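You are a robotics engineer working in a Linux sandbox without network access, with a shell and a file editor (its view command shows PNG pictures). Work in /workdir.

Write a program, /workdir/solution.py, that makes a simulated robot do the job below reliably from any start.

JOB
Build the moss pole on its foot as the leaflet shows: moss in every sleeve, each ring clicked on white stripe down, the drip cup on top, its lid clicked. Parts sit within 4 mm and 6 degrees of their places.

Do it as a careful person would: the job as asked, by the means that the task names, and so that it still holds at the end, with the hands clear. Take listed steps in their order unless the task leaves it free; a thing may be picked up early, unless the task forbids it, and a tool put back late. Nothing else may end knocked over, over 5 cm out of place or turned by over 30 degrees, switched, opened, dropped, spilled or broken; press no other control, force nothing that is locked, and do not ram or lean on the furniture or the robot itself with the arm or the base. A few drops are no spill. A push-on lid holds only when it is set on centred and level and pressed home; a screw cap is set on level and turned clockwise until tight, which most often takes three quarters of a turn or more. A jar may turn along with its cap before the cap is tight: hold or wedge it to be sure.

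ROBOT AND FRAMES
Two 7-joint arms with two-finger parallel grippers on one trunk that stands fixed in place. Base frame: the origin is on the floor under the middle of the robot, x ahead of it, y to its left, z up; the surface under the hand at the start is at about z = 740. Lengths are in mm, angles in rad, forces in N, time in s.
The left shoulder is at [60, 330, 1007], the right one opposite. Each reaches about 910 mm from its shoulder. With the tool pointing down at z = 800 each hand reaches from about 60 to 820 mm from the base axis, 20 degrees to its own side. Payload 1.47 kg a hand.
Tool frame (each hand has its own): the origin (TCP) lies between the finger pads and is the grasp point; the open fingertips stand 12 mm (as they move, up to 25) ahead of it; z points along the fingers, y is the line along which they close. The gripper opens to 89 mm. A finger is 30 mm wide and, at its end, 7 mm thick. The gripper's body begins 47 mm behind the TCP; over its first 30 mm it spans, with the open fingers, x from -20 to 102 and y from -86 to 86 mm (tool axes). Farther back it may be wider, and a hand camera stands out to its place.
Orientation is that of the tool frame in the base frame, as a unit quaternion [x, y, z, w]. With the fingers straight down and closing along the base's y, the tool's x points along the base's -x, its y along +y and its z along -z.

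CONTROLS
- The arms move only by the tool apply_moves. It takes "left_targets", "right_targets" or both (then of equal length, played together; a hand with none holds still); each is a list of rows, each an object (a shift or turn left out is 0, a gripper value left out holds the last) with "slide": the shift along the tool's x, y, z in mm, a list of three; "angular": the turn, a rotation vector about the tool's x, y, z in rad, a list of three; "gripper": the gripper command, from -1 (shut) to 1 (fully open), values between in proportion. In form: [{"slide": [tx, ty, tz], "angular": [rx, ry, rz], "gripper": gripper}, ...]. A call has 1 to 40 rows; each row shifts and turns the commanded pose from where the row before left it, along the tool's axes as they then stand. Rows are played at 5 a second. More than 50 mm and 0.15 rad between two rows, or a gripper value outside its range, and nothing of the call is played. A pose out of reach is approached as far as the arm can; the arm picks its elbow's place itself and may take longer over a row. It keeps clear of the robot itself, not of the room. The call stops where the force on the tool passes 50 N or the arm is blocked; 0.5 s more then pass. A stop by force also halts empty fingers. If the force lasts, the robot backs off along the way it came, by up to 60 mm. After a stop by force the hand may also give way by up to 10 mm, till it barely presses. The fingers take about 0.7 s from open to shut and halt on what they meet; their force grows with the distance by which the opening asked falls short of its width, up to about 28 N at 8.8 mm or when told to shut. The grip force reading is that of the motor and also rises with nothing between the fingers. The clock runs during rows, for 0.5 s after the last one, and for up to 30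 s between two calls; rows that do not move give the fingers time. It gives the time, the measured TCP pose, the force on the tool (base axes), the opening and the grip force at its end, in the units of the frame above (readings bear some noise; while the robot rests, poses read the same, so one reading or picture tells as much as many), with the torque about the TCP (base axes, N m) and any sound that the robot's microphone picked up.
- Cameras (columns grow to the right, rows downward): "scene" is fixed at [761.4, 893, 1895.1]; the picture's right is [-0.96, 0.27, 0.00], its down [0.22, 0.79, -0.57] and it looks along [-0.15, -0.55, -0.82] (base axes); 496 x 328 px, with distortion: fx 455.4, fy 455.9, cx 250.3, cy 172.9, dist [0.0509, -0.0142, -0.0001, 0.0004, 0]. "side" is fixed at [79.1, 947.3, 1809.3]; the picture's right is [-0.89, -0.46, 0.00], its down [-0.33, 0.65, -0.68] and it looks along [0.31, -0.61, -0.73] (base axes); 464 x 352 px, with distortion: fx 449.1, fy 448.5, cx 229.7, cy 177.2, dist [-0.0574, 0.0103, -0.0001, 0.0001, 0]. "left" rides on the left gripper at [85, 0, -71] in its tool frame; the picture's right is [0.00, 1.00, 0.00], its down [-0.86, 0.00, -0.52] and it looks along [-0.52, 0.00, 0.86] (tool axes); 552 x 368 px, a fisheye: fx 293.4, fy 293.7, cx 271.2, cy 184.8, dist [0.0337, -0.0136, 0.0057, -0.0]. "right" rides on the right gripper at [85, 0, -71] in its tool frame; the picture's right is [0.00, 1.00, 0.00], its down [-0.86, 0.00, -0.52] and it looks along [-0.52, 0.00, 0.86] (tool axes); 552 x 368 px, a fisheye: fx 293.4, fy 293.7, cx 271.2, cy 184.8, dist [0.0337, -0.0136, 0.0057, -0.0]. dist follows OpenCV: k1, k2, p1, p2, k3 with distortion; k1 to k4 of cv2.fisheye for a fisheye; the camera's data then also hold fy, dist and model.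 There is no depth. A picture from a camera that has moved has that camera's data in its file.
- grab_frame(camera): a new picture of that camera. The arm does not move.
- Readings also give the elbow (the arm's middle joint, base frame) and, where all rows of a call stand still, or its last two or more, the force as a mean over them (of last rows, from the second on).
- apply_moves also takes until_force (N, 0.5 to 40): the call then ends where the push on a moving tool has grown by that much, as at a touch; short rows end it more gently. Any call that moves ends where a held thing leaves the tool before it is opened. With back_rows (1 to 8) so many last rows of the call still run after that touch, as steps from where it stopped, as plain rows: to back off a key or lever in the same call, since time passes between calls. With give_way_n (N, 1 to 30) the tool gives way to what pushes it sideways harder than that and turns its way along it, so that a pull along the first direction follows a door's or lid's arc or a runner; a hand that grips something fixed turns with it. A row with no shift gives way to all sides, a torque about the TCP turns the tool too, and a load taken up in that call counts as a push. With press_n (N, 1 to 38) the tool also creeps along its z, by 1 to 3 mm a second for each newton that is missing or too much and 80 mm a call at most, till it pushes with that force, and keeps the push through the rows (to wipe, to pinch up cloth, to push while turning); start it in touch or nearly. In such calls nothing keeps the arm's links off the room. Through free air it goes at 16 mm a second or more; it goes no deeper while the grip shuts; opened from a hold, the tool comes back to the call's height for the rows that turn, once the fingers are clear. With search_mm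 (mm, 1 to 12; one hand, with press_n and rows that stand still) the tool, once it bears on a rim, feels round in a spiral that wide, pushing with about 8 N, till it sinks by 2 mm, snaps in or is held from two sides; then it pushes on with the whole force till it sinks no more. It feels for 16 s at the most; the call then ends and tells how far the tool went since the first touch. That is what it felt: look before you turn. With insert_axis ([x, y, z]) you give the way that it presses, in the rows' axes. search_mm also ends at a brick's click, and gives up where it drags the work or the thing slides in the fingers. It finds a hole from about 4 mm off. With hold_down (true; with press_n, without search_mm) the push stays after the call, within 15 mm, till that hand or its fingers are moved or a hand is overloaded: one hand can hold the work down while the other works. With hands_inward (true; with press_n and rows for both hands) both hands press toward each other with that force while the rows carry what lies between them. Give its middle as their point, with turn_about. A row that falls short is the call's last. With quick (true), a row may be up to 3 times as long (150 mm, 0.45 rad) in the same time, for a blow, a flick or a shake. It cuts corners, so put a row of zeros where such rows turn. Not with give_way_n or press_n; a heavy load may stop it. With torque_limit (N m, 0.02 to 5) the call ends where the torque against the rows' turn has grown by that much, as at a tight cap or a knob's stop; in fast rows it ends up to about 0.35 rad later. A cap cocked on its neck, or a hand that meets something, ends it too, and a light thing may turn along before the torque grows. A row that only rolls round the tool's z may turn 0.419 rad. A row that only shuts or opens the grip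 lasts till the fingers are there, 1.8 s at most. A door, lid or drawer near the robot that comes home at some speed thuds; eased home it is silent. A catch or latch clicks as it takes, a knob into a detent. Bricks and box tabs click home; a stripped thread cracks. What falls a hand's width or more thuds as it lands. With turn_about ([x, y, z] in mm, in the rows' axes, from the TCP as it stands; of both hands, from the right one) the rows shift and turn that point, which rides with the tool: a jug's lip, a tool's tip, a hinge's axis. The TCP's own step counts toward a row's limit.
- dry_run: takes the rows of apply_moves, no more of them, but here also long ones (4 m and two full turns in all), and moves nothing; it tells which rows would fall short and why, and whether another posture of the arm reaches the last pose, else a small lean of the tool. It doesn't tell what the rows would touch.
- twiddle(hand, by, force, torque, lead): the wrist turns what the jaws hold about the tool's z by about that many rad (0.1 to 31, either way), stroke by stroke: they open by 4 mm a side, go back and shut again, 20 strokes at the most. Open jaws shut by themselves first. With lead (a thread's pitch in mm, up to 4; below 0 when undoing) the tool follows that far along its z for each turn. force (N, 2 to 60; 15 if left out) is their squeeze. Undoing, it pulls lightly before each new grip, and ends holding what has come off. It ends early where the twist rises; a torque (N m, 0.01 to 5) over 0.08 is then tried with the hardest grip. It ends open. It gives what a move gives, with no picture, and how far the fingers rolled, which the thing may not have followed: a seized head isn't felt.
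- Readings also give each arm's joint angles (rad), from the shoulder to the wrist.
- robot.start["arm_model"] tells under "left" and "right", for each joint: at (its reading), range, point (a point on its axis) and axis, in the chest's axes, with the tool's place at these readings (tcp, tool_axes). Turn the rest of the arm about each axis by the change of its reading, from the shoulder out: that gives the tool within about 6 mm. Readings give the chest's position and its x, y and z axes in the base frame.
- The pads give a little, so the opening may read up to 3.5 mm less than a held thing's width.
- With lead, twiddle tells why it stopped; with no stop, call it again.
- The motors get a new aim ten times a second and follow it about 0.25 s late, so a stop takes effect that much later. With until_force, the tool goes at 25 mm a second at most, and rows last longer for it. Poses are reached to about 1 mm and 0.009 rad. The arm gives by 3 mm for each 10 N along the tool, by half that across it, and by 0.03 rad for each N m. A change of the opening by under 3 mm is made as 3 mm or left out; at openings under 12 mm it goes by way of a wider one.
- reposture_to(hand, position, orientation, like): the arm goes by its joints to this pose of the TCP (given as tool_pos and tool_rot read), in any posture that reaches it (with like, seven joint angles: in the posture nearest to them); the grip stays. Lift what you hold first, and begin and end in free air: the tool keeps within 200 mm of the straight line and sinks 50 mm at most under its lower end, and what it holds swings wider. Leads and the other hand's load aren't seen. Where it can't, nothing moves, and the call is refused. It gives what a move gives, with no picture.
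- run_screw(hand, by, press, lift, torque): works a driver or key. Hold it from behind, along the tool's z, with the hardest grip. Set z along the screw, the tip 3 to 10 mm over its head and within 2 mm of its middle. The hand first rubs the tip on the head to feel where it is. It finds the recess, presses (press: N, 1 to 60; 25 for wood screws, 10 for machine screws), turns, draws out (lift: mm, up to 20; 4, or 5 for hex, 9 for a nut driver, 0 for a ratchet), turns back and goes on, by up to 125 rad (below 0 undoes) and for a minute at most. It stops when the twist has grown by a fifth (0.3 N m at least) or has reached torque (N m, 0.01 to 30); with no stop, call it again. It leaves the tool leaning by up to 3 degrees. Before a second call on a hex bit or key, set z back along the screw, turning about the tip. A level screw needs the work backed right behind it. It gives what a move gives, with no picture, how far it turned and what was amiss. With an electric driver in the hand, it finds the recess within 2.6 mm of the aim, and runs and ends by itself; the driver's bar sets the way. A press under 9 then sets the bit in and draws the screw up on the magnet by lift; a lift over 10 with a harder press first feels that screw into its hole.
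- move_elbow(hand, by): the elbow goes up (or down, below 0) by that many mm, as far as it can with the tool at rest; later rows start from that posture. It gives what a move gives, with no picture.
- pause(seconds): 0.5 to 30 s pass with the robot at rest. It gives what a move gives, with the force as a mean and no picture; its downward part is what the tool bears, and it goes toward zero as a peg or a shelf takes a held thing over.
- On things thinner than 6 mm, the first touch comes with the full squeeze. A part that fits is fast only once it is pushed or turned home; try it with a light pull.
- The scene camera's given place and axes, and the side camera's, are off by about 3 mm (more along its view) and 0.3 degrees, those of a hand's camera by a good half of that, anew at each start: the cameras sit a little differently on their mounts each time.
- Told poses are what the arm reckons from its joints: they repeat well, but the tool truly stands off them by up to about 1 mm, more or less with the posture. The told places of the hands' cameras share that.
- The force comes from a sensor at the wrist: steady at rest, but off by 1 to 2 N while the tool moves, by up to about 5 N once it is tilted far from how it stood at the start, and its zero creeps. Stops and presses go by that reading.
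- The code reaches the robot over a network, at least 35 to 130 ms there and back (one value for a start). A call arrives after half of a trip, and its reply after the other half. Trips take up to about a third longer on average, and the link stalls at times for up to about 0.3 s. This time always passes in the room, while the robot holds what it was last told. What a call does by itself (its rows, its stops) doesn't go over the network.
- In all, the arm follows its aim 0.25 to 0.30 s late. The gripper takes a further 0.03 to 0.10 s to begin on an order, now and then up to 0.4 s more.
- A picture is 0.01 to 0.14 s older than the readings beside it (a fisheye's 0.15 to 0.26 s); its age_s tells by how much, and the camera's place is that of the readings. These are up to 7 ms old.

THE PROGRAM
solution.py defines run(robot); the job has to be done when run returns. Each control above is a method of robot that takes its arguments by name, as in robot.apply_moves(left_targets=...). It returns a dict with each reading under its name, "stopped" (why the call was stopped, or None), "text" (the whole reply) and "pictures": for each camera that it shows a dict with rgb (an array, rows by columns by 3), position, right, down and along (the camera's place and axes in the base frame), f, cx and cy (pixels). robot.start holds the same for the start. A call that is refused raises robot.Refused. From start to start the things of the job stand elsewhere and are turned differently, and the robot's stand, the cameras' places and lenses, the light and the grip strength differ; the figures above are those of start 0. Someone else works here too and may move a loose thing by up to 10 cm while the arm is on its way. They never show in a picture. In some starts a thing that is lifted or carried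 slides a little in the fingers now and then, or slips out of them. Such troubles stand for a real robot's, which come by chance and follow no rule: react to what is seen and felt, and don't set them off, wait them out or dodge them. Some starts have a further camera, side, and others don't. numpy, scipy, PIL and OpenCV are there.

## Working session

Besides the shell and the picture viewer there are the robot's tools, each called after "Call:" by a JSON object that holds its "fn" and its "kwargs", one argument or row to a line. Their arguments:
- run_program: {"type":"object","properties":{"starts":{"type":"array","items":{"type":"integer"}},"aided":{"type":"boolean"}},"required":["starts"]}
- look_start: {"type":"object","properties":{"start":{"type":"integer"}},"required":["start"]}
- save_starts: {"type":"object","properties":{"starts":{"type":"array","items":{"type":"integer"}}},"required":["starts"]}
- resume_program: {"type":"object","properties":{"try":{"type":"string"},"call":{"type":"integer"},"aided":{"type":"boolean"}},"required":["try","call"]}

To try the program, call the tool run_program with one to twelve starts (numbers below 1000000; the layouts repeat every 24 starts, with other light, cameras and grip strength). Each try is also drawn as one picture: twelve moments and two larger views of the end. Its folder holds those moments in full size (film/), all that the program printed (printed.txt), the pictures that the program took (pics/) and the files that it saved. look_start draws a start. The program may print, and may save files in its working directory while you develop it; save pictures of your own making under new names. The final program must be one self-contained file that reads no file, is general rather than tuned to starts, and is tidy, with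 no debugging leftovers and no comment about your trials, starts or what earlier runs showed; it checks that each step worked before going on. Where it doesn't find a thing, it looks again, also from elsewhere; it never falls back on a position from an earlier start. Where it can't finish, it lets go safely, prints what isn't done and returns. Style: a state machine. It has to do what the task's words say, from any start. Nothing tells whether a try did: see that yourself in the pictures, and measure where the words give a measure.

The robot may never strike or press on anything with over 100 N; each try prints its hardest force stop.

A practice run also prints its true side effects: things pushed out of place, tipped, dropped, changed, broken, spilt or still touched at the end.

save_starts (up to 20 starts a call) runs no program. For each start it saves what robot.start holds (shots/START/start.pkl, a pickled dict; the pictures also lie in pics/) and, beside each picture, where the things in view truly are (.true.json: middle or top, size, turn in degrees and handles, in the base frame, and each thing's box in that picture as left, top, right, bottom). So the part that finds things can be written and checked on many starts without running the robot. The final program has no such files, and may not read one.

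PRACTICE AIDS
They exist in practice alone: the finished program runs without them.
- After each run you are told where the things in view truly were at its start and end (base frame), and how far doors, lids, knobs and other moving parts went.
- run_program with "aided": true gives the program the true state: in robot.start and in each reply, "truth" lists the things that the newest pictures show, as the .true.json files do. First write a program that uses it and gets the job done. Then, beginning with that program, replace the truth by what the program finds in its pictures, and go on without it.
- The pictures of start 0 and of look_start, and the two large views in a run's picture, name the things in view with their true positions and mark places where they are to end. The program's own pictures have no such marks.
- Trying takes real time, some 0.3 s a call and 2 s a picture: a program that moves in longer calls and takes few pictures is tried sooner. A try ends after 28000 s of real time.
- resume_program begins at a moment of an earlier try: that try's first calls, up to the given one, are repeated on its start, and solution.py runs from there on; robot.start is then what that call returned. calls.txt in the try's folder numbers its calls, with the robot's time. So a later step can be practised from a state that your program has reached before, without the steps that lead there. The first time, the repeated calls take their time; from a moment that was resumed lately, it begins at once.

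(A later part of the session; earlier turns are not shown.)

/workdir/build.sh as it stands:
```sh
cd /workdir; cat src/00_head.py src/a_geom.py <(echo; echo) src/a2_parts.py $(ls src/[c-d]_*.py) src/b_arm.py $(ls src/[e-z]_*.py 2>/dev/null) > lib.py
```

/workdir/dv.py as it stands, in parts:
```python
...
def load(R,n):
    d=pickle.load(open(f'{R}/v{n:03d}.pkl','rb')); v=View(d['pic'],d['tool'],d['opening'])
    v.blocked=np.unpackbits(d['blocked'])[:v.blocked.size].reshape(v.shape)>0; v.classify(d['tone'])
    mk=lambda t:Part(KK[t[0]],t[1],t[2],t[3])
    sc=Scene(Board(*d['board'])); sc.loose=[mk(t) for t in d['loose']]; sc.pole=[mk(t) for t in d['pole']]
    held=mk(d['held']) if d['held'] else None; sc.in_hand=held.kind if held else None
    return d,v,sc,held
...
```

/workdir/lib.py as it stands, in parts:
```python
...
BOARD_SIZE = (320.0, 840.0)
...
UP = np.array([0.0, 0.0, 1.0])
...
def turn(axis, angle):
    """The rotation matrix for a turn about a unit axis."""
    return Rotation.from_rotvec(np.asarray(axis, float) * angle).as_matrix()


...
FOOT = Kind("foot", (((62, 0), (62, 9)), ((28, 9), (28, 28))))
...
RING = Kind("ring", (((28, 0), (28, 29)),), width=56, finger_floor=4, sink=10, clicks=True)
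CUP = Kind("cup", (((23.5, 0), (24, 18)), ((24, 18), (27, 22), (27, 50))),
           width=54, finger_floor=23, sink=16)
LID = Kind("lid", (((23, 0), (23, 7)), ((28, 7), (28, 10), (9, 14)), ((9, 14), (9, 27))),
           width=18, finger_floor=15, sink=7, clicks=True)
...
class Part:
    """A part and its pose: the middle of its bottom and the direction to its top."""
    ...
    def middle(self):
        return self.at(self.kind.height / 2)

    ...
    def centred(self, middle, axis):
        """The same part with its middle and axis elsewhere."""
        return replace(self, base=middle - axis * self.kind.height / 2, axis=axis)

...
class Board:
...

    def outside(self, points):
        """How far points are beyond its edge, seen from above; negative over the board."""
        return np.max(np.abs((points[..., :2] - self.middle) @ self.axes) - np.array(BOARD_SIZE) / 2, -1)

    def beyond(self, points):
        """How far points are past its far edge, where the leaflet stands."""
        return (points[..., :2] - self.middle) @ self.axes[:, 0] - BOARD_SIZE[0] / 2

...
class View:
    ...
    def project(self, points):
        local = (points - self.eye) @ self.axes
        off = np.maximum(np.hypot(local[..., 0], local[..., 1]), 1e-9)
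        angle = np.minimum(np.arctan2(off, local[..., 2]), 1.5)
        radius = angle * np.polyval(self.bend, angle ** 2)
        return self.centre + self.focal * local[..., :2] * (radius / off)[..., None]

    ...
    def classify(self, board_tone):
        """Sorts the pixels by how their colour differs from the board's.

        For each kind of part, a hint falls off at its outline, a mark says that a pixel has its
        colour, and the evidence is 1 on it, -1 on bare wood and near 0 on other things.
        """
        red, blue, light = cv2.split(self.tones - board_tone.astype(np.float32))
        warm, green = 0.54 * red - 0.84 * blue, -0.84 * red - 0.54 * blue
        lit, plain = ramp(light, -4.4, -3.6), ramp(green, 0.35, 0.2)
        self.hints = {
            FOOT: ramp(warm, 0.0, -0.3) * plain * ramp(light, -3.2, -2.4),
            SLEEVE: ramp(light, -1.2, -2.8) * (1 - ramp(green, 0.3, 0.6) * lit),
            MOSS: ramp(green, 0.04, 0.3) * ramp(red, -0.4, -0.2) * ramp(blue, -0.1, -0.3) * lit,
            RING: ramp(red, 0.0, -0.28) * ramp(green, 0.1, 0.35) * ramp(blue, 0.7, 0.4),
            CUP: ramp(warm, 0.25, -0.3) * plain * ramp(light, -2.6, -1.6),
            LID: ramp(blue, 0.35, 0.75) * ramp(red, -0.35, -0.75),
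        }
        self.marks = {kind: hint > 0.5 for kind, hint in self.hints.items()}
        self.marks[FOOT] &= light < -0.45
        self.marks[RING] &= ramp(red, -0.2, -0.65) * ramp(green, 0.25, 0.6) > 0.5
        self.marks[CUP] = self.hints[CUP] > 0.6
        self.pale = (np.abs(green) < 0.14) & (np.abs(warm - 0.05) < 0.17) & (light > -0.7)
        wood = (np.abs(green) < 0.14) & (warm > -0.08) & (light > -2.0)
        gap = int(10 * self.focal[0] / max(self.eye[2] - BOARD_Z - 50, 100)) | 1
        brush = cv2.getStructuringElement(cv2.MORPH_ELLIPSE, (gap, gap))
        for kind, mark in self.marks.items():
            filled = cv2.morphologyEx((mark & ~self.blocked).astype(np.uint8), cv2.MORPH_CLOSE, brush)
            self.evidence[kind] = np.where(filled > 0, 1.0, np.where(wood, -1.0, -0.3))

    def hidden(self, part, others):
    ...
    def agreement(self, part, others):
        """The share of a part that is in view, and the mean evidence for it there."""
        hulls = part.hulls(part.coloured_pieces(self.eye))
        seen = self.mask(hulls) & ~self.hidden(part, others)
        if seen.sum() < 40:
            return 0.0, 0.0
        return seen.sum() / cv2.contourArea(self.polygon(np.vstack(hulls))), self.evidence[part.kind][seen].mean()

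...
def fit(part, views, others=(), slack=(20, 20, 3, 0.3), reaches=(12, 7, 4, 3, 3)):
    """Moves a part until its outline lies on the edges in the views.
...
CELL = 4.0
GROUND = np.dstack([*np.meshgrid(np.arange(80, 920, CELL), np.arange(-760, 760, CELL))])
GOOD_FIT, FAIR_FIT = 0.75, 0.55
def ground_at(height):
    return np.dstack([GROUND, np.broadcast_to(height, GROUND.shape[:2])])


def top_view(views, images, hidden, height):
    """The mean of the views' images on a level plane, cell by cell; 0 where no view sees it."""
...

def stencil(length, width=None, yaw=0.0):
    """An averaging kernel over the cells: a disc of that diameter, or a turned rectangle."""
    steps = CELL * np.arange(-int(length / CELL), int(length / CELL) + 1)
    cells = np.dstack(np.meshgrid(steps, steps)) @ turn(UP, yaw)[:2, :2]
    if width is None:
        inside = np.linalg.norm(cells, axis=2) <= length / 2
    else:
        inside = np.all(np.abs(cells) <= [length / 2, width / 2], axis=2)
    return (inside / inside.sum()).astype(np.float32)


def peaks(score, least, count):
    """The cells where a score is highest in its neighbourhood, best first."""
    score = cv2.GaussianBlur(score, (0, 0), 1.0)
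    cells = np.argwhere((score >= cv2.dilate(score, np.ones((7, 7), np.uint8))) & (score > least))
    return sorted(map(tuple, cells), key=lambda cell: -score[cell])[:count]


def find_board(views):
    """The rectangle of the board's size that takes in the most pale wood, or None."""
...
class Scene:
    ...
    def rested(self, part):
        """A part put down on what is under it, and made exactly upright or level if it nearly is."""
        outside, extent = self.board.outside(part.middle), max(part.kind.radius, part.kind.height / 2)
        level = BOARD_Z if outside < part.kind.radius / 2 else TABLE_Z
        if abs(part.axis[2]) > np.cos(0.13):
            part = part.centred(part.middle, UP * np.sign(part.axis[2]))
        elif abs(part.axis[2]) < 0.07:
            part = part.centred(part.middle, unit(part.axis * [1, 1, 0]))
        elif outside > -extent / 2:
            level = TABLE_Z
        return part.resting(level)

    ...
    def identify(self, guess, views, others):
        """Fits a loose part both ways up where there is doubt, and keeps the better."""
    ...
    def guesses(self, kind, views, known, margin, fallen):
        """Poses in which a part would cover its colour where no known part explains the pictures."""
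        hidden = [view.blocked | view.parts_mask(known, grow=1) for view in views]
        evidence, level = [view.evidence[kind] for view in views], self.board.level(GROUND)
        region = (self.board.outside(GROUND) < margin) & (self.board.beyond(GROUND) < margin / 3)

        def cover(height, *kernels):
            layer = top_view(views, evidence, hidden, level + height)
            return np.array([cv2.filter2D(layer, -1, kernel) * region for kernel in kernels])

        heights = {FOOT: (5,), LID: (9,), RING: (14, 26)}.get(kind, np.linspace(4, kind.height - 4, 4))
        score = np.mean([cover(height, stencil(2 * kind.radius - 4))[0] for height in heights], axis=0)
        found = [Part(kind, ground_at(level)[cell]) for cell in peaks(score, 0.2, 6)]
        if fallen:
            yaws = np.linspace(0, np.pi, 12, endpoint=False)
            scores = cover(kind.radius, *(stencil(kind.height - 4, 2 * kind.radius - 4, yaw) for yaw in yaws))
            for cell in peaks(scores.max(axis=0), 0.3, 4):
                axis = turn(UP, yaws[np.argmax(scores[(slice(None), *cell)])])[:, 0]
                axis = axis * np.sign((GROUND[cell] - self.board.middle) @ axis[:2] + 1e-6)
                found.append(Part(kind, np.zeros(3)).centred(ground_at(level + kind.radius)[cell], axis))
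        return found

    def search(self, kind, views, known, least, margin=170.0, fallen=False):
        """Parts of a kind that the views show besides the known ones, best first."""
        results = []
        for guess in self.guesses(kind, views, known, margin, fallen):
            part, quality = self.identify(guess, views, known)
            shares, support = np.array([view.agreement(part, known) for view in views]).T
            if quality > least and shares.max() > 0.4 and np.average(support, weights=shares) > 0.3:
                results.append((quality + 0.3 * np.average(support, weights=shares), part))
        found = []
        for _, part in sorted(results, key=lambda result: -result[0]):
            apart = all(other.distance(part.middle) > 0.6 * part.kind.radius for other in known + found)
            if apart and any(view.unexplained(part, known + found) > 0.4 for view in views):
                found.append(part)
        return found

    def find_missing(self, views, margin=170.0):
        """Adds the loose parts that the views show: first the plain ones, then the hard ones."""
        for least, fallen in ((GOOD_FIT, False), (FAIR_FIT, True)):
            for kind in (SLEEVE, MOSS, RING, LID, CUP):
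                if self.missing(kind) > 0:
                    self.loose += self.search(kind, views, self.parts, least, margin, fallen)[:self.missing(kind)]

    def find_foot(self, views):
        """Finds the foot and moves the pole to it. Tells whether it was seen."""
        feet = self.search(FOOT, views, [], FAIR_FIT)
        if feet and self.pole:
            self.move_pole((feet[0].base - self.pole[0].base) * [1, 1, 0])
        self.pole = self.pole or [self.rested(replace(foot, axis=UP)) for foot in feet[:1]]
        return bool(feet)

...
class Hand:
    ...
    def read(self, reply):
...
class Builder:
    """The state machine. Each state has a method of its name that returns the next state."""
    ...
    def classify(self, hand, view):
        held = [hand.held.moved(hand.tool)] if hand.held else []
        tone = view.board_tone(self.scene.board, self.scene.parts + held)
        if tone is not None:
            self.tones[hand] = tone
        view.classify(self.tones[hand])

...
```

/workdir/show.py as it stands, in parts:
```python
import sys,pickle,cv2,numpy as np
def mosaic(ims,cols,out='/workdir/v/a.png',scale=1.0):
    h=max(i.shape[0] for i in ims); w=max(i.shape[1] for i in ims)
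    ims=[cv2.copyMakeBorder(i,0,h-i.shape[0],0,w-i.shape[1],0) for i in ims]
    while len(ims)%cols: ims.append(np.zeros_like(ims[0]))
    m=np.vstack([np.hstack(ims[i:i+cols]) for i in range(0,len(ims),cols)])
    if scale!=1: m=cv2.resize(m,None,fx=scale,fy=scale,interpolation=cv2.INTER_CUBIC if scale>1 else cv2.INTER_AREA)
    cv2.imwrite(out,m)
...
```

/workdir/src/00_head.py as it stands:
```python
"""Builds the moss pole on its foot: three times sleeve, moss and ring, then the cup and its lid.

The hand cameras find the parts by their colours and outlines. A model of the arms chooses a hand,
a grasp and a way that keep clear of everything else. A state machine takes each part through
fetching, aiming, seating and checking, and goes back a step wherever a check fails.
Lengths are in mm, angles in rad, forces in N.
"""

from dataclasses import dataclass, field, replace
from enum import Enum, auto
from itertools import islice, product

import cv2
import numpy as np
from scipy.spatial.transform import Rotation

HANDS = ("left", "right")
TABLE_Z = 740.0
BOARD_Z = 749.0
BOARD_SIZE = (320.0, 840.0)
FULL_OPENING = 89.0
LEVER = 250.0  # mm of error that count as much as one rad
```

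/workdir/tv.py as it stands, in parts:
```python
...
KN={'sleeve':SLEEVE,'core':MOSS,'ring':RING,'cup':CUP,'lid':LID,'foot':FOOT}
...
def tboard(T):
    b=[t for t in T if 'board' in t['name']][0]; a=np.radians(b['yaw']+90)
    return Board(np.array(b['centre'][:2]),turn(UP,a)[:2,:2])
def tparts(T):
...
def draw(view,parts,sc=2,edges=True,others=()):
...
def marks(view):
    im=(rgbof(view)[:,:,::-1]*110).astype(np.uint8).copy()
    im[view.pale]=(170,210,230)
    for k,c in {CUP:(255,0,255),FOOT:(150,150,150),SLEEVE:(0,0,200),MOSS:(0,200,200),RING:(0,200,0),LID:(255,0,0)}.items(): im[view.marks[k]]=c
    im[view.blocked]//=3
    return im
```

Call:
{"fn": "run_program", "kwargs": {
  "starts": [13,15,16,17,18,19,20,21,22,23],
  "aided": true
}}

```text
start 13: the program ran to its end; ended at 22 s after 12 calls; force stops 0; side effects: none; picture: runs/010_start13/film.png
truly, at the start (base frame, mm): cast pole foot middle [415.0, -179.0, 763.0], turned -92.0 degrees; black mesh sleeve middle [261.0, 91.0, 791.0], turned -176.0 degrees; pressed moss core middle [516.0, -201.0, 788.0], turned 79.0 degrees; black mesh sleeve middle [465.0, 88.0, 791.0], turned -75.0 degrees; pressed moss core middle [371.0, 41.0, 788.0], turned -42.0 degrees; black mesh sleeve middle [386.0, 155.0, 791.0], turned 178.0 degrees; pressed moss core middle [526.0, 195.0, 788.0], turned -69.0 degrees; white drip cup middle [421.0, -294.0, 774.0], turned 93.0 degrees; green joining ring middle [219.0, -426.0, 763.0], turned 120.0 degrees; green joining ring middle [269.0, -107.0, 763.0], turned 2.0 degrees; green joining ring middle [505.0, -380.0, 763.0], turned -58.0 degrees; blue drip lid middle [458.0, -487.0, 762.0], turned -12.0 degrees; moss pole kit board middle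 [380.0, -178.0, 744.0], turned -92.0 degrees; moss pole leaflet middle [671.0, -348.0, 873.0], turned -90.0 degrees
truly, at the end (base frame, mm): cast pole foot middle [415.0, -179.0, 763.0], turned -92.0 degrees; black mesh sleeve middle [261.0, 91.0, 791.0], turned -176.0 degrees; pressed moss core middle [516.0, -201.0, 788.0], turned 79.0 degrees; black mesh sleeve middle [465.0, 88.0, 791.0], turned -75.0 degrees; pressed moss core middle [371.0, 41.0, 788.0], turned -42.0 degrees; black mesh sleeve middle [386.0, 155.0, 791.0], turned 178.0 degrees; pressed moss core middle [526.0, 195.0, 788.0], turned -69.0 degrees; white drip cup middle [421.0, -294.0, 774.0], turned 93.0 degrees; green joining ring middle [219.0, -426.0, 763.0], turned 120.0 degrees; green joining ring middle [269.0, -107.0, 763.0], turned 2.0 degrees; green joining ring middle [505.0, -380.0, 763.0], turned -58.0 degrees; blue drip lid middle [458.0, -487.0, 762.0], turned -12.0 degrees

start 15: the program ran to its end; ended at 21 s after 12 calls; force stops 0; side effects: none; picture: runs/010_start15/film.png
truly, at the start (base frame, mm): cast pole foot middle [515.0, -10.0, 763.0], turned -90.0 degrees; black mesh sleeve middle [330.0, 264.0, 791.0], turned 120.0 degrees; pressed moss core middle [386.0, -50.0, 788.0], turned -54.0 degrees; black mesh sleeve middle [340.0, 187.0, 791.0], turned 161.0 degrees; pressed moss core middle [572.0, 404.0, 788.0], turned -77.0 degrees; black mesh sleeve middle [438.0, 301.0, 791.0], turned -110.0 degrees; pressed moss core middle [536.0, 146.0, 788.0], turned -74.0 degrees; white drip cup middle [384.0, 41.0, 774.0], turned 48.0 degrees; green joining ring middle [516.0, -128.0, 763.0], turned -52.0 degrees; green joining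 ring middle [355.0, -148.0, 763.0], turned -118.0 degrees; green joining ring middle [332.0, -246.0, 763.0], turned 107.0 degrees; blue drip lid middle [576.0, -299.0, 762.0], turned 169.0 degrees; moss pole kit board middle [480.0, -10.0, 744.0], turned -90.0 degrees
truly, at the end (base frame, mm): cast pole foot middle [515.0, -10.0, 763.0], turned -90.0 degrees; black mesh sleeve middle [330.0, 264.0, 791.0], turned 120.0 degrees; pressed moss core middle [386.0, -50.0, 788.0], turned -54.0 degrees; black mesh sleeve middle [340.0, 187.0, 791.0], turned 161.0 degrees; pressed moss core middle [572.0, 404.0, 788.0], turned -77.0 degrees; black mesh sleeve middle [438.0, 301.0, 791.0], turned -110.0 degrees; pressed moss core middle [536.0, 146.0, 788.0], turned -74.0 degrees; white drip cup middle [384.0, 41.0, 774.0], turned 48.0 degrees; green joining ring middle [516.0, -128.0, 763.0], turned -52.0 degrees; green joining ring middle [355.0, -148.0, 763.0], turned -118.0 degrees; green joining ring middle [332.0, -246.0, 763.0], turned 107.0 degrees; blue drip lid middle [576.0, -299.0, 762.0], turned 169.0 degrees

start 16: the program ran to its end; ended at 22 s after 12 calls; force stops 0; side effects: none; picture: runs/010_start16/film.png
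truly, at the start (base frame, mm): cast pole foot middle [434.0, -201.0, 763.0], turned 81.0 degrees; black mesh sleeve middle [569.0, 89.0, 791.0], turned 81.0 degrees; pressed moss core middle [291.0, 48.0, 788.0], turned 36.0 degrees; black mesh sleeve middle [416.0, -1.0, 791.0], turned 162.0 degrees; pressed moss core middle [288.0, 295.0, 788.0], turned -47.0 degrees; black mesh sleeve middle [492.0, 194.0, 791.0], turned -104.0 degrees; pressed moss core middle [490.0, 45.0, 788.0], turned -122.0 degrees; white drip cup middle [306.0, -150.0, 774.0], turned 10.0 degrees; green joining ring middle [318.0, -60.0, 763.0], turned 26.0 degrees; green joining ring middle [310.0, -378.0, 763.0], turned 171.0 degrees; green joining ring middle [349.0, -478.0, 763.0], turned -134.0 degrees; blue drip lid middle [555.0, -408.0, 762.0], turned -116.0 degrees; moss pole kit board middle [430.0, -110.0, 744.0], turned -90.0 degrees
truly, at the end (base frame, mm): cast pole foot middle [434.0, -201.0, 763.0], turned 81.0 degrees; black mesh sleeve middle [569.0, 89.0, 791.0], turned 81.0 degrees; pressed moss core middle [291.0, 48.0, 788.0], turned 36.0 degrees; black mesh sleeve middle [416.0, -1.0, 791.0], turned 162.0 degrees; pressed moss core middle [288.0, 295.0, 788.0], turned -47.0 degrees; black mesh sleeve middle [492.0, 194.0, 791.0], turned -104.0 degrees; pressed moss core middle [490.0, 45.0, 788.0], turned -122.0 degrees; white drip cup middle [306.0, -150.0, 774.0], turned 10.0 degrees; green joining ring middle [318.0, -60.0, 763.0], turned 26.0 degrees; green joining ring middle [310.0, -378.0, 763.0], turned 171.0 degrees; green joining ring middle [349.0, -478.0, 763.0], turned -134.0 degrees; blue drip lid middle [555.0, -408.0, 762.0], turned -116.0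 degrees

start 17: the program ran to its end; ended at 22 s after 12 calls; force stops 0; side effects: none; picture: runs/010_start17/film.png
truly, at the start (base frame, mm): cast pole foot middle [451.0, 32.0, 763.0], turned -169.0 degrees; black mesh sleeve middle [572.0, -45.0, 791.0], turned 123.0 degrees; pressed moss core middle [316.0, 107.0, 788.0], turned 102.0 degrees; black mesh sleeve middle [557.0, 300.0, 791.0], turned -175.0 degrees; pressed moss core middle [382.0, 272.0, 788.0], turned -177.0 degrees; black mesh sleeve middle [459.0, 337.0, 791.0], turned 99.0 degrees; pressed moss core middle [307.0, 265.0, 788.0], turned -150.0 degrees; white drip cup middle [314.0, -165.0, 774.0], turned -55.0 degrees; green joining ring middle [314.0, -56.0, 763.0], turned -146.0 degrees; green joining ring middle [261.0, -300.0, 762.0], turned -120.0 degrees; green joining ring middle [350.0, -361.0, 763.0], turned -74.0 degrees; blue drip lid middle [529.0, -325.0, 762.0], turned -154.0 degrees; moss pole kit board middle [430.0, 40.0, 744.0], turned -90.0 degrees; moss pole leaflet middle [769.0, -57.0, 873.0], turned -83.0 degrees
truly, at the end (base frame, mm): cast pole foot middle [451.0, 32.0, 763.0], turned -169.0 degrees; black mesh sleeve middle [572.0, -45.0, 791.0], turned 123.0 degrees; pressed moss core middle [316.0, 107.0, 788.0], turned 102.0 degrees; black mesh sleeve middle [557.0, 300.0, 791.0], turned -175.0 degrees; pressed moss core middle [382.0, 272.0, 788.0], turned -177.0 degrees; black mesh sleeve middle [459.0, 337.0, 791.0], turned 99.0 degrees; pressed moss core middle [307.0, 265.0, 788.0], turned -150.0 degrees; white drip cup middle [314.0, -165.0, 774.0], turned -55.0 degrees; green joining ring middle [314.0, -56.0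, 763.0], turned -146.0 degrees; green joining ring middle [261.0, -300.0, 762.0], turned -120.0 degrees; green joining ring middle [350.0, -361.0, 763.0], turned -74.0 degrees; blue drip lid middle [529.0, -325.0, 762.0], turned -154.0 degrees

start 18: the program ran to its end; ended at 22 s after 12 calls; force stops 0; side effects: none; picture: runs/010_start18/film.png
truly, at the start (base frame, mm): cast pole foot middle [513.0, -178.0, 763.0], turned -76.0 degrees; black mesh sleeve middle [549.0, -31.0, 791.0], turned -154.0 degrees; pressed moss core middle [610.0, 179.0, 788.0], turned 13.0 degrees; black mesh sleeve middle [352.0, 300.0, 791.0], turned 11.0 degrees; pressed moss core middle [584.0, 265.0, 788.0], turned -141.0 degrees; black mesh sleeve middle [476.0, 193.0, 791.0], turned -125.0 degrees; pressed moss core middle [336.0, 217.0, 788.0], turned 73.0 degrees; white drip cup middle [305.0, -359.0, 770.0], turned 99.0 degrees; green joining ring middle [552.0, -357.0, 763.0], turned -80.0 degrees; green joining ring middle [354.0, -101.0, 763.0], turned 47.0 degrees; green joining ring middle [349.0, -474.0, 763.0], turned -66.0 degrees; blue drip lid middle [552.0, -476.0, 762.0], turned 28.0 degrees; moss pole kit board middle [475.0, -112.0, 744.0], turned -89.0 degrees
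truly, at the end (base frame, mm): cast pole foot middle [513.0, -178.0, 763.0], turned -76.0 degrees; black mesh sleeve middle [549.0, -31.0, 791.0], turned -154.0 degrees; pressed moss core middle [610.0, 179.0, 788.0], turned 13.0 degrees; black mesh sleeve middle [352.0, 300.0, 791.0], turned 11.0 degrees; pressed moss core middle [584.0, 265.0, 788.0], turned -141.0 degrees; black mesh sleeve middle [476.0, 193.0, 791.0], turned -125.0 degrees; pressed moss core middle [336.0, 217.0, 788.0], turned 73.0 degrees; white drip cup middle [305.0, -359.0, 770.0], turned 99.0 degrees; green joining ring middle [552.0, -357.0, 763.0], turned -80.0 degrees; green joining ring middle [354.0, -101.0, 763.0], turned 47.0 degrees; green joining ring middle [349.0, -474.0, 763.0], turned -66.0 degrees; blue drip lid middle [552.0, -476.0, 762.0], turned 28.0 degrees

start 19: the program ran to its end; ended at 22 s after 12 calls; force stops 0; side effects: none; picture: runs/010_start19/film.png
truly, at the start (base frame, mm): cast pole foot middle [454.0, 44.0, 763.0], turned -149.0 degrees; black mesh sleeve middle [587.0, 205.0, 791.0], turned 72.0 degrees; pressed moss core middle [375.0, 352.0, 788.0], turned -59.0 degrees; black mesh sleeve middle [514.0, 471.0, 764.0], turned -180.0 degrees; pressed moss core middle [396.0, 251.0, 788.0], turned 11.0 degrees; black mesh sleeve middle [523.0, 301.0, 791.0], turned 132.0 degrees; pressed moss core middle [434.0, 458.0, 760.0], turned -2.0 degrees; white drip cup middle [615.0, -171.0, 774.0], turned -89.0 degrees; green joining ring middle [598.0, 102.0, 763.0], turned -152.0 degrees; green joining ring middle [473.0, -184.0, 763.0], turned -48.0 degrees; green joining ring middle [365.0, -335.0, 761.0], turned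 -32.0 degrees; blue drip lid middle [573.0, -390.0, 762.0], turned -111.0 degrees; moss pole kit board middle [532.0, -17.0, 744.0], turned -89.0 degrees
truly, at the end (base frame, mm): cast pole foot middle [454.0, 44.0, 763.0], turned -149.0 degrees; black mesh sleeve middle [587.0, 205.0, 791.0], turned 72.0 degrees; pressed moss core middle [375.0, 352.0, 788.0], turned -59.0 degrees; black mesh sleeve middle [514.0, 471.0, 764.0], turned -180.0 degrees; pressed moss core middle [396.0, 251.0, 788.0], turned 11.0 degrees; black mesh sleeve middle [523.0, 301.0, 791.0], turned 132.0 degrees; pressed moss core middle [434.0, 458.0, 760.0], turned -2.0 degrees; white drip cup middle [615.0, -171.0, 774.0], turned -89.0 degrees; green joining ring middle [598.0, 102.0, 763.0], turned -152.0 degrees; green joining ring middle [473.0, -184.0, 763.0], turned -48.0 degrees; green joining ring middle [365.0, -335.0, 761.0], turned -32.0 degrees; blue drip lid middle [573.0, -390.0, 762.0], turned -111.0 degrees

start 20: the program ran to its end; ended at 22 s after 12 calls; force stops 0; side effects: none; picture: runs/010_start20/film.png
truly, at the start (base frame, mm): cast pole foot middle [415.0, -113.0, 763.0], turned -88.0 degrees; black mesh sleeve middle [223.0, 87.0, 791.0], turned -71.0 degrees; pressed moss core middle [419.0, 41.0, 788.0], turned -2.0 degrees; black mesh sleeve middle [519.0, 141.0, 791.0], turned 128.0 degrees; pressed moss core middle [489.0, 51.0, 788.0], turned -140.0 degrees; black mesh sleeve middle [403.0, 154.0, 791.0], turned -169.0 degrees; pressed moss core middle [357.0, 82.0, 788.0], turned 101.0 degrees; white drip cup middle [328.0, -455.0, 774.0], turned 81.0 degrees; green joining ring middle [278.0, -77.0, 763.0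], turned -125.0 degrees; green joining ring middle [237.0, -248.0, 763.0], turned 87.0 degrees; green joining ring middle [235.0, -429.0, 763.0], turned -58.0 degrees; blue drip lid middle [507.0, -381.0, 762.0], turned -23.0 degrees; moss pole kit board middle [380.0, -114.0, 744.0], turned -88.0 degrees; moss pole leaflet middle [757.0, -215.0, 873.0], turned -109.0 degrees
truly, at the end (base frame, mm): cast pole foot middle [415.0, -113.0, 763.0], turned -88.0 degrees; black mesh sleeve middle [223.0, 87.0, 791.0], turned -71.0 degrees; pressed moss core middle [419.0, 41.0, 788.0], turned -2.0 degrees; black mesh sleeve middle [519.0, 141.0, 791.0], turned 128.0 degrees; pressed moss core middle [489.0, 51.0, 788.0], turned -140.0 degrees; black mesh sleeve middle [403.0, 154.0, 791.0], turned -169.0 degrees; pressed moss core middle [357.0, 82.0, 788.0], turned 101.0 degrees; white drip cup middle [328.0, -455.0, 774.0], turned 81.0 degrees; green joining ring middle [278.0, -77.0, 763.0], turned -125.0 degrees; green joining ring middle [237.0, -248.0, 763.0], turned 87.0 degrees; green joining ring middle [235.0, -429.0, 763.0], turned -58.0 degrees; blue drip lid middle [507.0, -381.0, 762.0], turned -23.0 degrees

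start 21: the program ran to its end; ended at 22 s after 12 calls; force stops 0; side effects: none; picture: runs/010_start21/film.png
truly, at the start (base frame, mm): cast pole foot middle [380.0, -70.0, 763.0], turned -66.0 degrees; black mesh sleeve middle [274.0, 345.0, 791.0], turned -127.0 degrees; pressed moss core middle [310.0, 52.0, 788.0], turned 57.0 degrees; black mesh sleeve middle [476.0, 351.0, 791.0], turned 33.0 degrees; pressed moss core middle [467.0, 227.0, 788.0], turned -147.0 degrees; black mesh sleeve middle [380.0, 289.0, 791.0], turned -37.0 degrees; pressed moss core middle [232.0, 104.0, 788.0], turned -103.0 degrees; white drip cup middle [505.0, -88.0, 774.0], turned 83.0 degrees; green joining ring middle [218.0, -157.0, 761.0], turned 44.0 degrees; green joining ring middle [327.0, -372.0, 763.0], turned 20.0 degrees; green joining ring middle [246.0, -459.0, 763.0], turned -111.0 degrees; blue drip lid middle [475.0, -371.0, 762.0], turned 104.0 degrees; moss pole kit board middle [388.0, -65.0, 744.0], turned -89.0 degrees; moss pole leaflet middle [720.0, -252.0, 873.0], turned -83.0 degrees
truly, at the end (base frame, mm): cast pole foot middle [380.0, -70.0, 763.0], turned -66.0 degrees; black mesh sleeve middle [274.0, 345.0, 791.0], turned -127.0 degrees; pressed moss core middle [310.0, 52.0, 788.0], turned 57.0 degrees; black mesh sleeve middle [476.0, 351.0, 791.0], turned 33.0 degrees; pressed moss core middle [467.0, 227.0, 788.0], turned -147.0 degrees; black mesh sleeve middle [380.0, 289.0, 791.0], turned -37.0 degrees; pressed moss core middle [232.0, 104.0, 788.0], turned -103.0 degrees; white drip cup middle [505.0, -88.0, 774.0], turned 83.0 degrees; green joining ring middle [218.0, -157.0, 761.0], turned 44.0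 degrees; green joining ring middle [327.0, -372.0, 763.0], turned 20.0 degrees; green joining ring middle [246.0, -459.0, 763.0], turned -111.0 degrees; blue drip lid middle [475.0, -371.0, 762.0], turned 104.0 degrees

start 22: the program ran to its end; ended at 22 s after 12 calls; force stops 0; side effects: none; picture: runs/010_start22/film.png
truly, at the start (base frame, mm): cast pole foot middle [488.0, 59.0, 763.0], turned 24.0 degrees; black mesh sleeve middle [616.0, 319.0, 791.0], turned -73.0 degrees; pressed moss core middle [333.0, -30.0, 788.0], turned -152.0 degrees; black mesh sleeve middle [617.0, 405.0, 791.0], turned -53.0 degrees; pressed moss core middle [363.0, 96.0, 788.0], turned -50.0 degrees; black mesh sleeve middle [495.0, 423.0, 791.0], turned -128.0 degrees; pressed moss core middle [352.0, 404.0, 788.0], turned 169.0 degrees; white drip cup middle [611.0, -87.0, 774.0], turned 52.0 degrees; green joining ring middle [359.0, -158.0, 763.0], turned -3.0 degrees; green joining ring middle [320.0, -337.0, 762.0], turned 67.0 degrees; green joining ring middle [417.0, -259.0, 763.0], turned 12.0 degrees; blue drip lid middle [551.0, -284.0, 762.0], turned -156.0 degrees; moss pole kit board middle [487.0, 49.0, 744.0], turned -90.0 degrees
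truly, at the end (base frame, mm): cast pole foot middle [488.0, 59.0, 763.0], turned 24.0 degrees; black mesh sleeve middle [616.0, 319.0, 791.0], turned -73.0 degrees; pressed moss core middle [333.0, -30.0, 788.0], turned -152.0 degrees; black mesh sleeve middle [617.0, 405.0, 791.0], turned -53.0 degrees; pressed moss core middle [363.0, 96.0, 788.0], turned -50.0 degrees; black mesh sleeve middle [495.0, 423.0, 791.0], turned -128.0 degrees; pressed moss core middle [352.0, 404.0, 788.0], turned 169.0 degrees; white drip cup middle [611.0, -87.0, 774.0], turned 52.0 degrees; green joining ring middle [359.0, -158.0, 763.0], turned -3.0 degrees; green joining ring middle [320.0, -337.0, 762.0], turned 67.0 degrees; green joining ring middle [417.0, -259.0, 763.0], turned 12.0 degrees; blue drip lid middle [551.0, -284.0, 762.0], turned -156.0 degrees

start 23: the program ran to its end; ended at 22 s after 12 calls; force stops 0; side effects: none; picture: runs/010_start23/film.png
truly, at the start (base frame, mm): cast pole foot middle [380.0, -25.0, 763.0], turned -145.0 degrees; black mesh sleeve middle [415.0, 401.0, 791.0], turned -161.0 degrees; pressed moss core middle [260.0, 132.0, 788.0], turned 172.0 degrees; black mesh sleeve middle [397.0, 131.0, 791.0], turned 134.0 degrees; pressed moss core middle [224.0, 301.0, 788.0], turned -38.0 degrees; black mesh sleeve middle [437.0, 294.0, 791.0], turned -69.0 degrees; pressed moss core middle [430.0, 209.0, 788.0], turned -41.0 degrees; white drip cup middle [518.0, -2.0, 774.0], turned 156.0 degrees; green joining ring middle [301.0, -320.0, 763.0], turned -76.0 degrees; green joining ring middle [505.0, -176.0, 763.0], turned 110.0 degrees; green joining ring middle [284.0, -429.0, 763.0], turned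 86.0 degrees; blue drip lid middle [371.0, -416.0, 762.0], turned 88.0 degrees; moss pole kit board middle [380.0, -10.0, 744.0], turned -90.0 degrees; moss pole leaflet middle [755.0, -152.0, 873.0], turned -72.0 degrees
truly, at the end (base frame, mm): cast pole foot middle [380.0, -25.0, 763.0], turned -145.0 degrees; black mesh sleeve middle [415.0, 401.0, 791.0], turned -161.0 degrees; pressed moss core middle [260.0, 132.0, 788.0], turned 172.0 degrees; black mesh sleeve middle [397.0, 131.0, 791.0], turned 134.0 degrees; pressed moss core middle [224.0, 301.0, 788.0], turned -38.0 degrees; black mesh sleeve middle [437.0, 294.0, 791.0], turned -69.0 degrees; pressed moss core middle [430.0, 209.0, 788.0], turned -41.0 degrees; white drip cup middle [518.0, -2.0, 774.0], turned 156.0 degrees; green joining ring middle [301.0, -320.0, 763.0], turned -76.0 degrees; green joining ring middle [505.0, -176.0, 763.0], turned 110.0 degrees; green joining ring middle [284.0, -429.0, 763.0], turned 86.0 degrees; blue drip lid middle [371.0, -416.0, 762.0], turned 88.0 degrees
```

```bash
cd /workdir && cat > ed.py <<'E'
def sub(p,a,b):
    p='/workdir/'+(p if p.endswith('.py') else 'src/'+p+'.py')
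    s=open(p).read(); assert s.count(a)==1,(p,a,s.count(a)); open(p,'w').write(s.replace(a,b))
def between(p,a,b,new):
    p='/workdir/'+(p if p.endswith('.py') else 'src/'+p+'.py')
    s=open(p).read(); i=s.index(a); j=s.index(b,i+1) if b else len(s); open(p,'w').write(s[:i]+new+s[j:])
E
python - <<'E'
from ed import *
between('d_scene','def stencil','def peaks','''def stencil(length, width=None, yaw=0.0, reach=None):
    """An averaging kernel over the cells: a disc of that diameter, or a turned rectangle."""
    count = int((reach or length) / CELL)
    steps = CELL * np.arange(-count, count + 1)
    cells = np.dstack(np.meshgrid(steps, steps)) @ turn(UP, yaw)[:2, :2]
    if width is None:
        inside = np.linalg.norm(cells, axis=2) <= length / 2
    else:
        inside = np.all(np.abs(cells) <= [length / 2, width / 2], axis=2)
    return (inside / inside.sum()).astype(np.float32)


def blob_scores(layer, length, width=None, yaws=(0.0,)):
    """How well a disc, or a rectangle at each yaw, is filled while its surroundings are not."""
    scores = []
    for yaw in yaws:
        inner, gap, outer = (stencil(length + more, width and width + more, yaw, length) for more in (-4, 12, 36))
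        around = (outer > 0) & (gap == 0)
        crowded = cv2.filter2D(np.maximum(layer, 0), -1, (around / around.sum()).astype(np.float32))
        scores.append(cv2.filter2D(layer, -1, inner) - 1.5 * np.maximum(crowded - 0.2, 0))
    return np.array(scores)


''')
between('d_scene','        def cover(height','    def search','''        def cover(height, *shape):
            return blob_scores(top_view(views, evidence, hidden, level + height), *shape) * region

        heights = {FOOT: (5,), LID: (9,), RING: (14, 26)}.get(kind, np.linspace(4, kind.height - 4, 4))
        score = np.mean([cover(height, 2 * kind.radius)[0] for height in heights], axis=0)
        found = [Part(kind, ground_at(level)[cell]) for cell in peaks(score, 0.2, 6)]
        if fallen:
            yaws = np.linspace(0, np.pi, 12, endpoint=False)
            scores = cover(kind.radius, kind.height, 2 * kind.radius, yaws)
            for cell in peaks(scores.max(axis=0), 0.3, 4):
                axis = turn(UP, yaws[np.argmax(scores[(slice(None), *cell)])])[:, 0]
                axis = axis * np.sign((GROUND[cell] - self.board.middle) @ axis[:2] + 1e-6)
                found.append(Part(kind, np.zeros(3)).centred(ground_at(level + kind.radius)[cell], axis))
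        return found

''')
sub('d_scene',"if abs(part.axis[2]) > np.cos(0.13):","if abs(part.axis[2]) > np.cos(0.13 if outside > -10 else 0.3):")
E
bash build.sh
cat > t_survey.py <<'E'
from dv import *
import os
def views_of(s):
    R=[r for r in glob.glob(f'runs/0*_start{s}') if int(r[5:8]) in (8,9,10)][0]
    st=pickle.load(open(f'shots/{s}/start.pkl','rb'))
    class Rb: start=st
    b=Builder(Rb); taken=list(b.first_views); T={}
    for n in range(1,5):
        d,v,sc,held=load(R,n); taken.append(([h for h in b.hands if h.name==d['hand']][0],v))
        for t in d['truth']: T[(t['name'],tuple(t['centre']))]=t
    return b,taken,list(T.values())
def compare(parts,T,verbose=False):
    TP=[t for t in T if t['name'].split()[-1] in KN]; msg=[]; used=set(); worst=0
    for t in TP:
        k=KN[t['name'].split()[-1]]; c=np.array(t['centre']); cand=[p for p in parts if p.kind is k]
        p=min(cand,key=lambda p:np.linalg.norm(p.middle-c),default=None)
        if p is None or np.linalg.norm(p.middle-c)>15: msg.append(f"MISS {k.name}{c} t{t['tilt']}"); continue
        used.add(id(p)); worst=max(worst,np.linalg.norm(p.middle-c))
        if abs(np.degrees(p.lean)-t['tilt'])>5: msg.append(f"TILT {k.name}{c} {t['tilt']} vs {np.degrees(p.lean):.0f}")
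        if t['tilt']>80: msg.append(f"({k.name} axis {p.axis.round(2)})")
    msg+=[f"FALSE {p.kind.name}{p.middle.round()}/{np.degrees(p.lean):.0f}" for p in parts if id(p) not in used]
    return f"worst {worst:.1f} "+'; '.join(msg)
if __name__=='__main__':
  for s in map(int,sys.argv[1:]) if len(sys.argv)>1 else range(24):
    b,taken,T=views_of(s); scene=b.scene; views=[v for _,v in taken]; t0=time.process_time()
    for _ in range(2):
        for hand,view in taken: b.classify(hand,view)
        scene.board=find_board(views) or scene.board
    scene.find_foot(views); scene.find_missing(views)
    print(s,'%.1fs'%(time.process_time()-t0),compare(scene.parts,T),flush=True)
E
export OMP_NUM_THREADS=1; (python t_survey.py $(seq 0 11) > /tmp/a.txt 2>&1 & python t_survey.py $(seq 12 23) > /tmp/b.txt 2>&1; wait); cat /tmp/a.txt /tmp/b.txt
```

```text
0 5.7s worst 14.1 (moss axis [ 0.04  1.   -0.  ]); TILT cup[677. -11. 774.] 0 vs 90
1 5.8s worst 5.3 
2 4.1s worst 2.1 
3 9.6s worst 4.9 
4 9.5s worst 7.6 TILT moss[381. 391. 760.] 90 vs 83; (moss axis [-0.07  0.99  0.13]); MISS cup[ 405. -316.  774.] t0
5 4.0s worst 4.3 TILT ring[ 363. -167.  763.] 19 vs 9
6 4.1s worst 4.6 
7 8.0s worst 2.9 MISS cup[315. -33. 774.] t0; TILT ring[ 259. -256.  761.] 15 vs 9; FALSE cup[ 116. -440.  765.]/0
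8 5.0s worst 2.9 TILT ring[ 308. -219.  761.] 14 vs 0
9 6.0s worst 2.8 (moss axis [0.01 1.   0.  ])
10 4.9s worst 3.3 
11 5.7s worst 2.9 MISS cup[ 233. -119.  774.] t0; FALSE cup[  97. -440.  768.]/9
12 8.7s worst 2.5 MISS cup[ 307. -145.  774.] t0; TILT ring[ 246. -383.  761.] 15 vs 0; FALSE cup[ 94. 438. 769.]/11
13 11.4s worst 5.0 
14 7.3s worst 4.3 (sleeve axis [-0.01  1.   -0.  ]); TILT ring[ 213. -386.  762.] 17 vs 10
15 4.1s worst 2.2 
16 5.0s worst 2.0 
17 9.2s worst 3.7 TILT ring[ 261. -300.  762.] 16 vs 0
18 4.1s worst 2.3 
19 6.4s worst 2.5 (sleeve axis [-0.01  1.    0.  ]); (moss axis [ 0.15  0.99 -0.  ])
20 7.5s worst 2.5 MISS cup[ 328. -455.  774.] t0; FALSE cup[ 83. 437. 769.]/94
21 5.0s worst 4.2 
22 7.1s worst 3.2 TILT ring[ 320. -337.  762.] 17 vs 0
23 5.3s worst 2.9 
```

```bash
cd /workdir && cat > t_cup.py <<'E'
from t_survey import *
kind=KN[sys.argv[1]]; ims=[]
for s in map(int,sys.argv[2:]):
    b,taken,T=views_of(s); scene=b.scene; scene.board=tboard(T); views=[v for _,v in taken]
    for hand,view in taken: b.classify(hand,view)
    P=tparts(T); c=max([p for p in P if p.kind is kind],key=lambda p:p.tilt); others=[p for p in P if p is not c]
    g=scene.guesses(kind,views,others,170,False)
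    r,q=scene.identify(c,views,others); fr,fq=fit(c,views,others,slack=(20,20,4,.25))
    print(s,'guess d',[round(float(np.linalg.norm(x.middle-c.middle))) for x in g],'fit',(r.middle-c.middle).round(1),round(np.degrees(r.lean)),round(q,2),'free',round(np.degrees(fr.lean)),round(fq,2),np.round([v.agreement(r,others) for v in views],2).tolist())
    row=[]
    for v in views:
        px=v.project(r.middle)
        if not(10<px[0]<540 and 10<px[1]<358) or len(row)>=8: continue
        cc=(px*2).astype(int)
        for im in (draw(v,[r],sc=2,others=others),cv2.resize(marks(v),None,fx=2,fy=2)):
            im=cv2.copyMakeBorder(im,200,200,200,200,0); row.append(im[cc[1]+110:cc[1]+290,cc[0]+110:cc[0]+290])
    ims+=row+[np.zeros((180,180,3),np.uint8)]*(8-len(row))
mosaic(ims,8)
E
python t_cup.py cup 0 4 7 11 12 20
```

```text
0 guess d [8, 53] fit [-0.4  0.3  0. ] 0 0.84 free 0 0.83 [[0.0, 0.0], [1.0, 0.22], [0.95, -0.02], [0.65, 0.5], [0.0, 0.0], [0.0, 0.0]]
4 guess d [295, 12] fit [-0.6 -0.   0. ] 0 0.76 free 1 0.76 [[0.0, 0.0], [1.04, 0.58], [1.05, 0.54], [1.06, 0.15], [1.05, 0.08], [0.89, -0.13]]
7 guess d [487, 1, 455, 365, 453, 399] fit [1.5 0.7 0. ] 0 0.73 free 8 0.76 [[1.0, 0.44], [0.84, 0.47], [1.05, 0.39], [1.05, 0.7], [1.05, 0.25], [1.05, 0.33]]
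11 guess d [572, 344, 198, 249, 439, 492] fit [1.2 0.8 0. ] 0 0.78 free 5 0.75 [[0.0, 0.0], [0.0, 0.0], [1.05, 0.48], [1.05, 0.1], [1.06, 0.25], [0.88, 0.21]]
12 guess d [624, 301, 360, 366, 273, 4] fit [-0.7 -0.4  0. ] 0 0.78 free 3 0.76 [[0.0, 0.0], [0.0, 0.0], [1.04, 0.84], [1.05, 0.31], [1.06, 0.17], [1.05, 0.24]]
20 guess d [925, 194, 208, 326, 9, 252] fit [0.3 1.3 0. ] 0 0.82 free 4 0.81 [[0.0, 0.0], [1.04, 0.28], [0.49, -1.0], [1.05, 0.33], [1.04, 0.86], [0.0, 0.0]]
```

View /workdir/v/a.png

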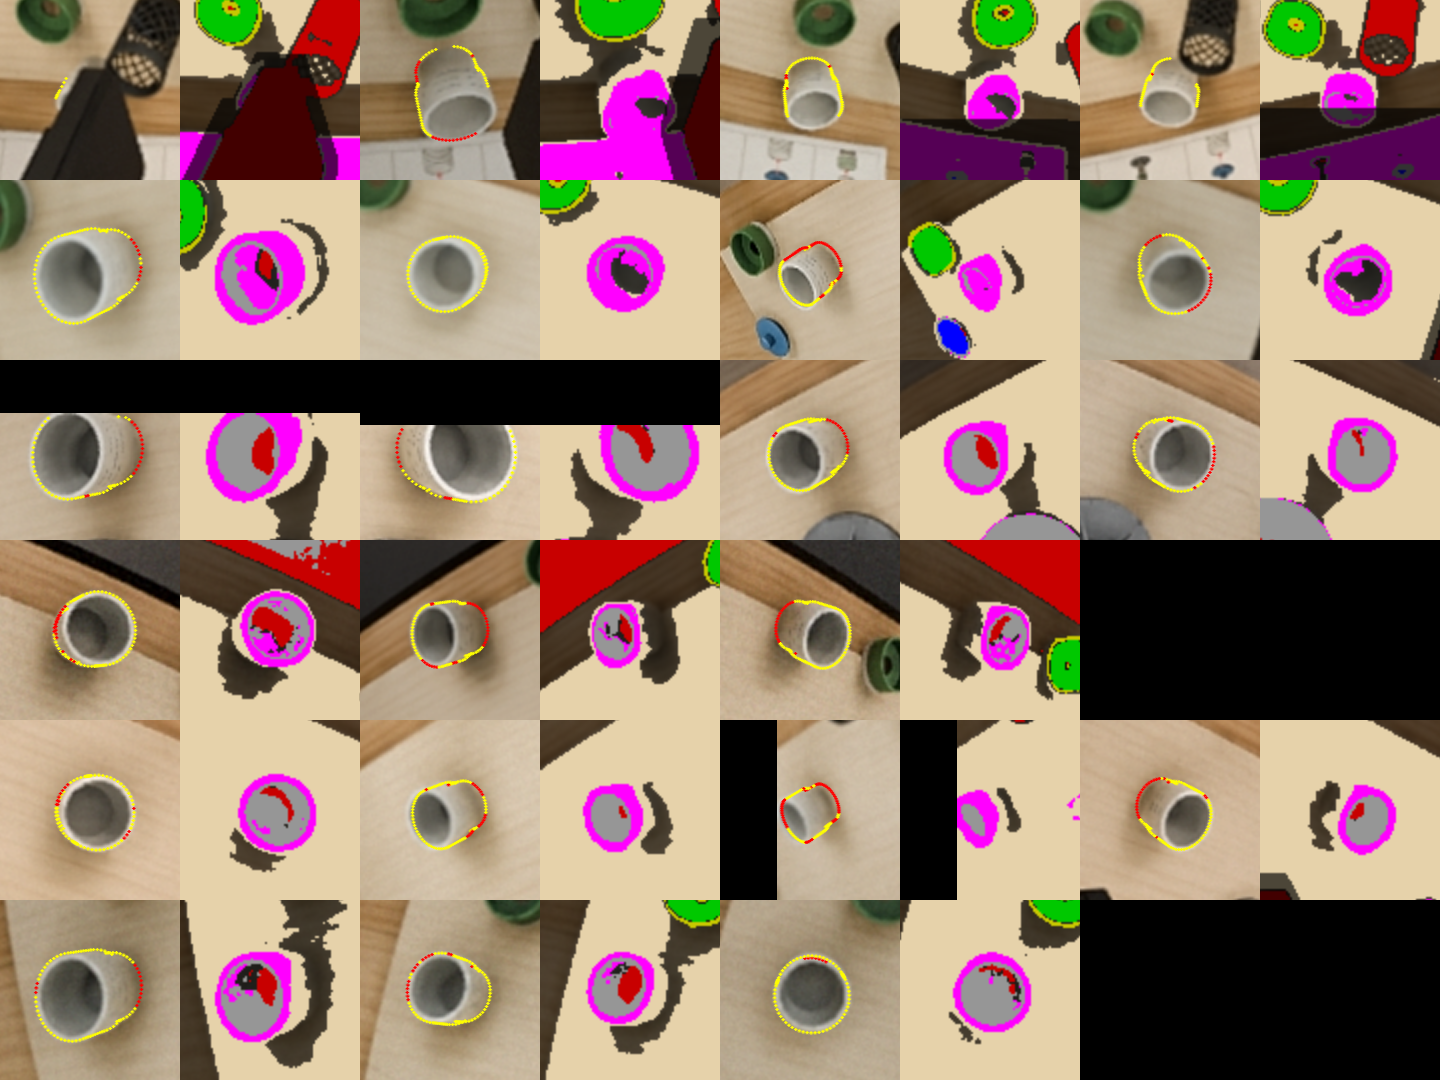

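```bash
cd /workdir && python - <<'E'
from ed import *
sub('c_vision',"""            self.evidence[kind] = np.where(filled > 0, 1.0, np.where(wood, -1.0, -0.3))
""","""            outlines = cv2.findContours(filled, cv2.RETR_EXTERNAL, cv2.CHAIN_APPROX_SIMPLE)[0]
            cv2.drawContours(filled, outlines, -1, 1, cv2.FILLED)
            self.evidence[kind] = np.where(filled > 0, 1.0, np.where(wood & (kind is not CUP), -1.0, -0.3))
""")
sub('d_scene',"np.arange(80, 920, CELL)","np.arange(120, 920, CELL)")
sub('d_scene',"(self.board.beyond(GROUND) < margin / 3)","(self.board.outside(GROUND, axis=0) < margin / 3)")
between('a2_parts','    def outside','    def beyond','''    def outside(self, points, axis=slice(None)):
        """How far points are beyond its edges, or those across one axis; negative over the board."""
        excess = np.abs((points[..., :2] - self.middle) @ self.axes) - np.array(BOARD_SIZE) / 2
        return np.max(excess[..., np.r_[0, 1][axis, None].ravel()], -1)

''')
between('a2_parts','    def outside','    def beyond','''    def excess(self, points):
        """How far points are past its edges, across it and along it; negative over the board."""
        return np.abs((points[..., :2] - self.middle) @ self.axes) - np.array(BOARD_SIZE) / 2

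    def outside(self, points):
        return self.excess(points).max(-1)

''')
sub('d_scene',"(self.board.outside(GROUND) < margin) & (self.board.outside(GROUND, axis=0) < margin / 3)","np.all(self.board.excess(GROUND) < [margin / 3, margin], axis=2)")
E
bash build.sh; export OMP_NUM_THREADS=1; (python t_survey.py $(seq 0 11) > /tmp/a.txt 2>&1 & python t_survey.py $(seq 12 23) > /tmp/b.txt 2>&1; wait); cat /tmp/a.txt /tmp/b.txt
```

```text
0 4.6s worst 1.8 (moss axis [ 0.04  1.   -0.  ])
1 4.7s worst 5.3 
2 3.7s worst 2.1 
3 7.8s worst 4.9 
4 7.4s worst 7.6 TILT moss[381. 391. 760.] 90 vs 83; (moss axis [-0.07  0.99  0.13])
5 3.9s worst 4.3 TILT ring[ 363. -167.  763.] 19 vs 9
6 3.7s worst 4.6 
7 5.4s worst 2.9 TILT ring[ 259. -256.  761.] 15 vs 9
8 4.4s worst 2.9 TILT ring[ 308. -219.  761.] 14 vs 0
9 4.4s worst 2.8 (moss axis [0.01 1.   0.  ])
10 4.4s worst 3.3 
11 3.9s worst 2.9 
12 5.5s worst 2.5 TILT ring[ 246. -383.  761.] 15 vs 0
13 9.8s worst 5.0 
14 6.4s worst 4.3 (sleeve axis [-0.01  1.   -0.  ]); TILT ring[ 213. -386.  762.] 17 vs 10
15 3.9s worst 2.2 
16 3.8s worst 2.0 
17 6.7s worst 3.7 TILT ring[ 261. -300.  762.] 16 vs 0
18 3.7s worst 2.3 
19 5.5s worst 2.5 (sleeve axis [-0.01  1.    0.  ]); (moss axis [ 0.15  0.99 -0.  ])
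20 4.0s worst 2.5 
21 4.1s worst 4.2 
22 5.0s worst 3.2 TILT ring[ 320. -337.  762.] 17 vs 0
23 4.4s worst 2.9 
```

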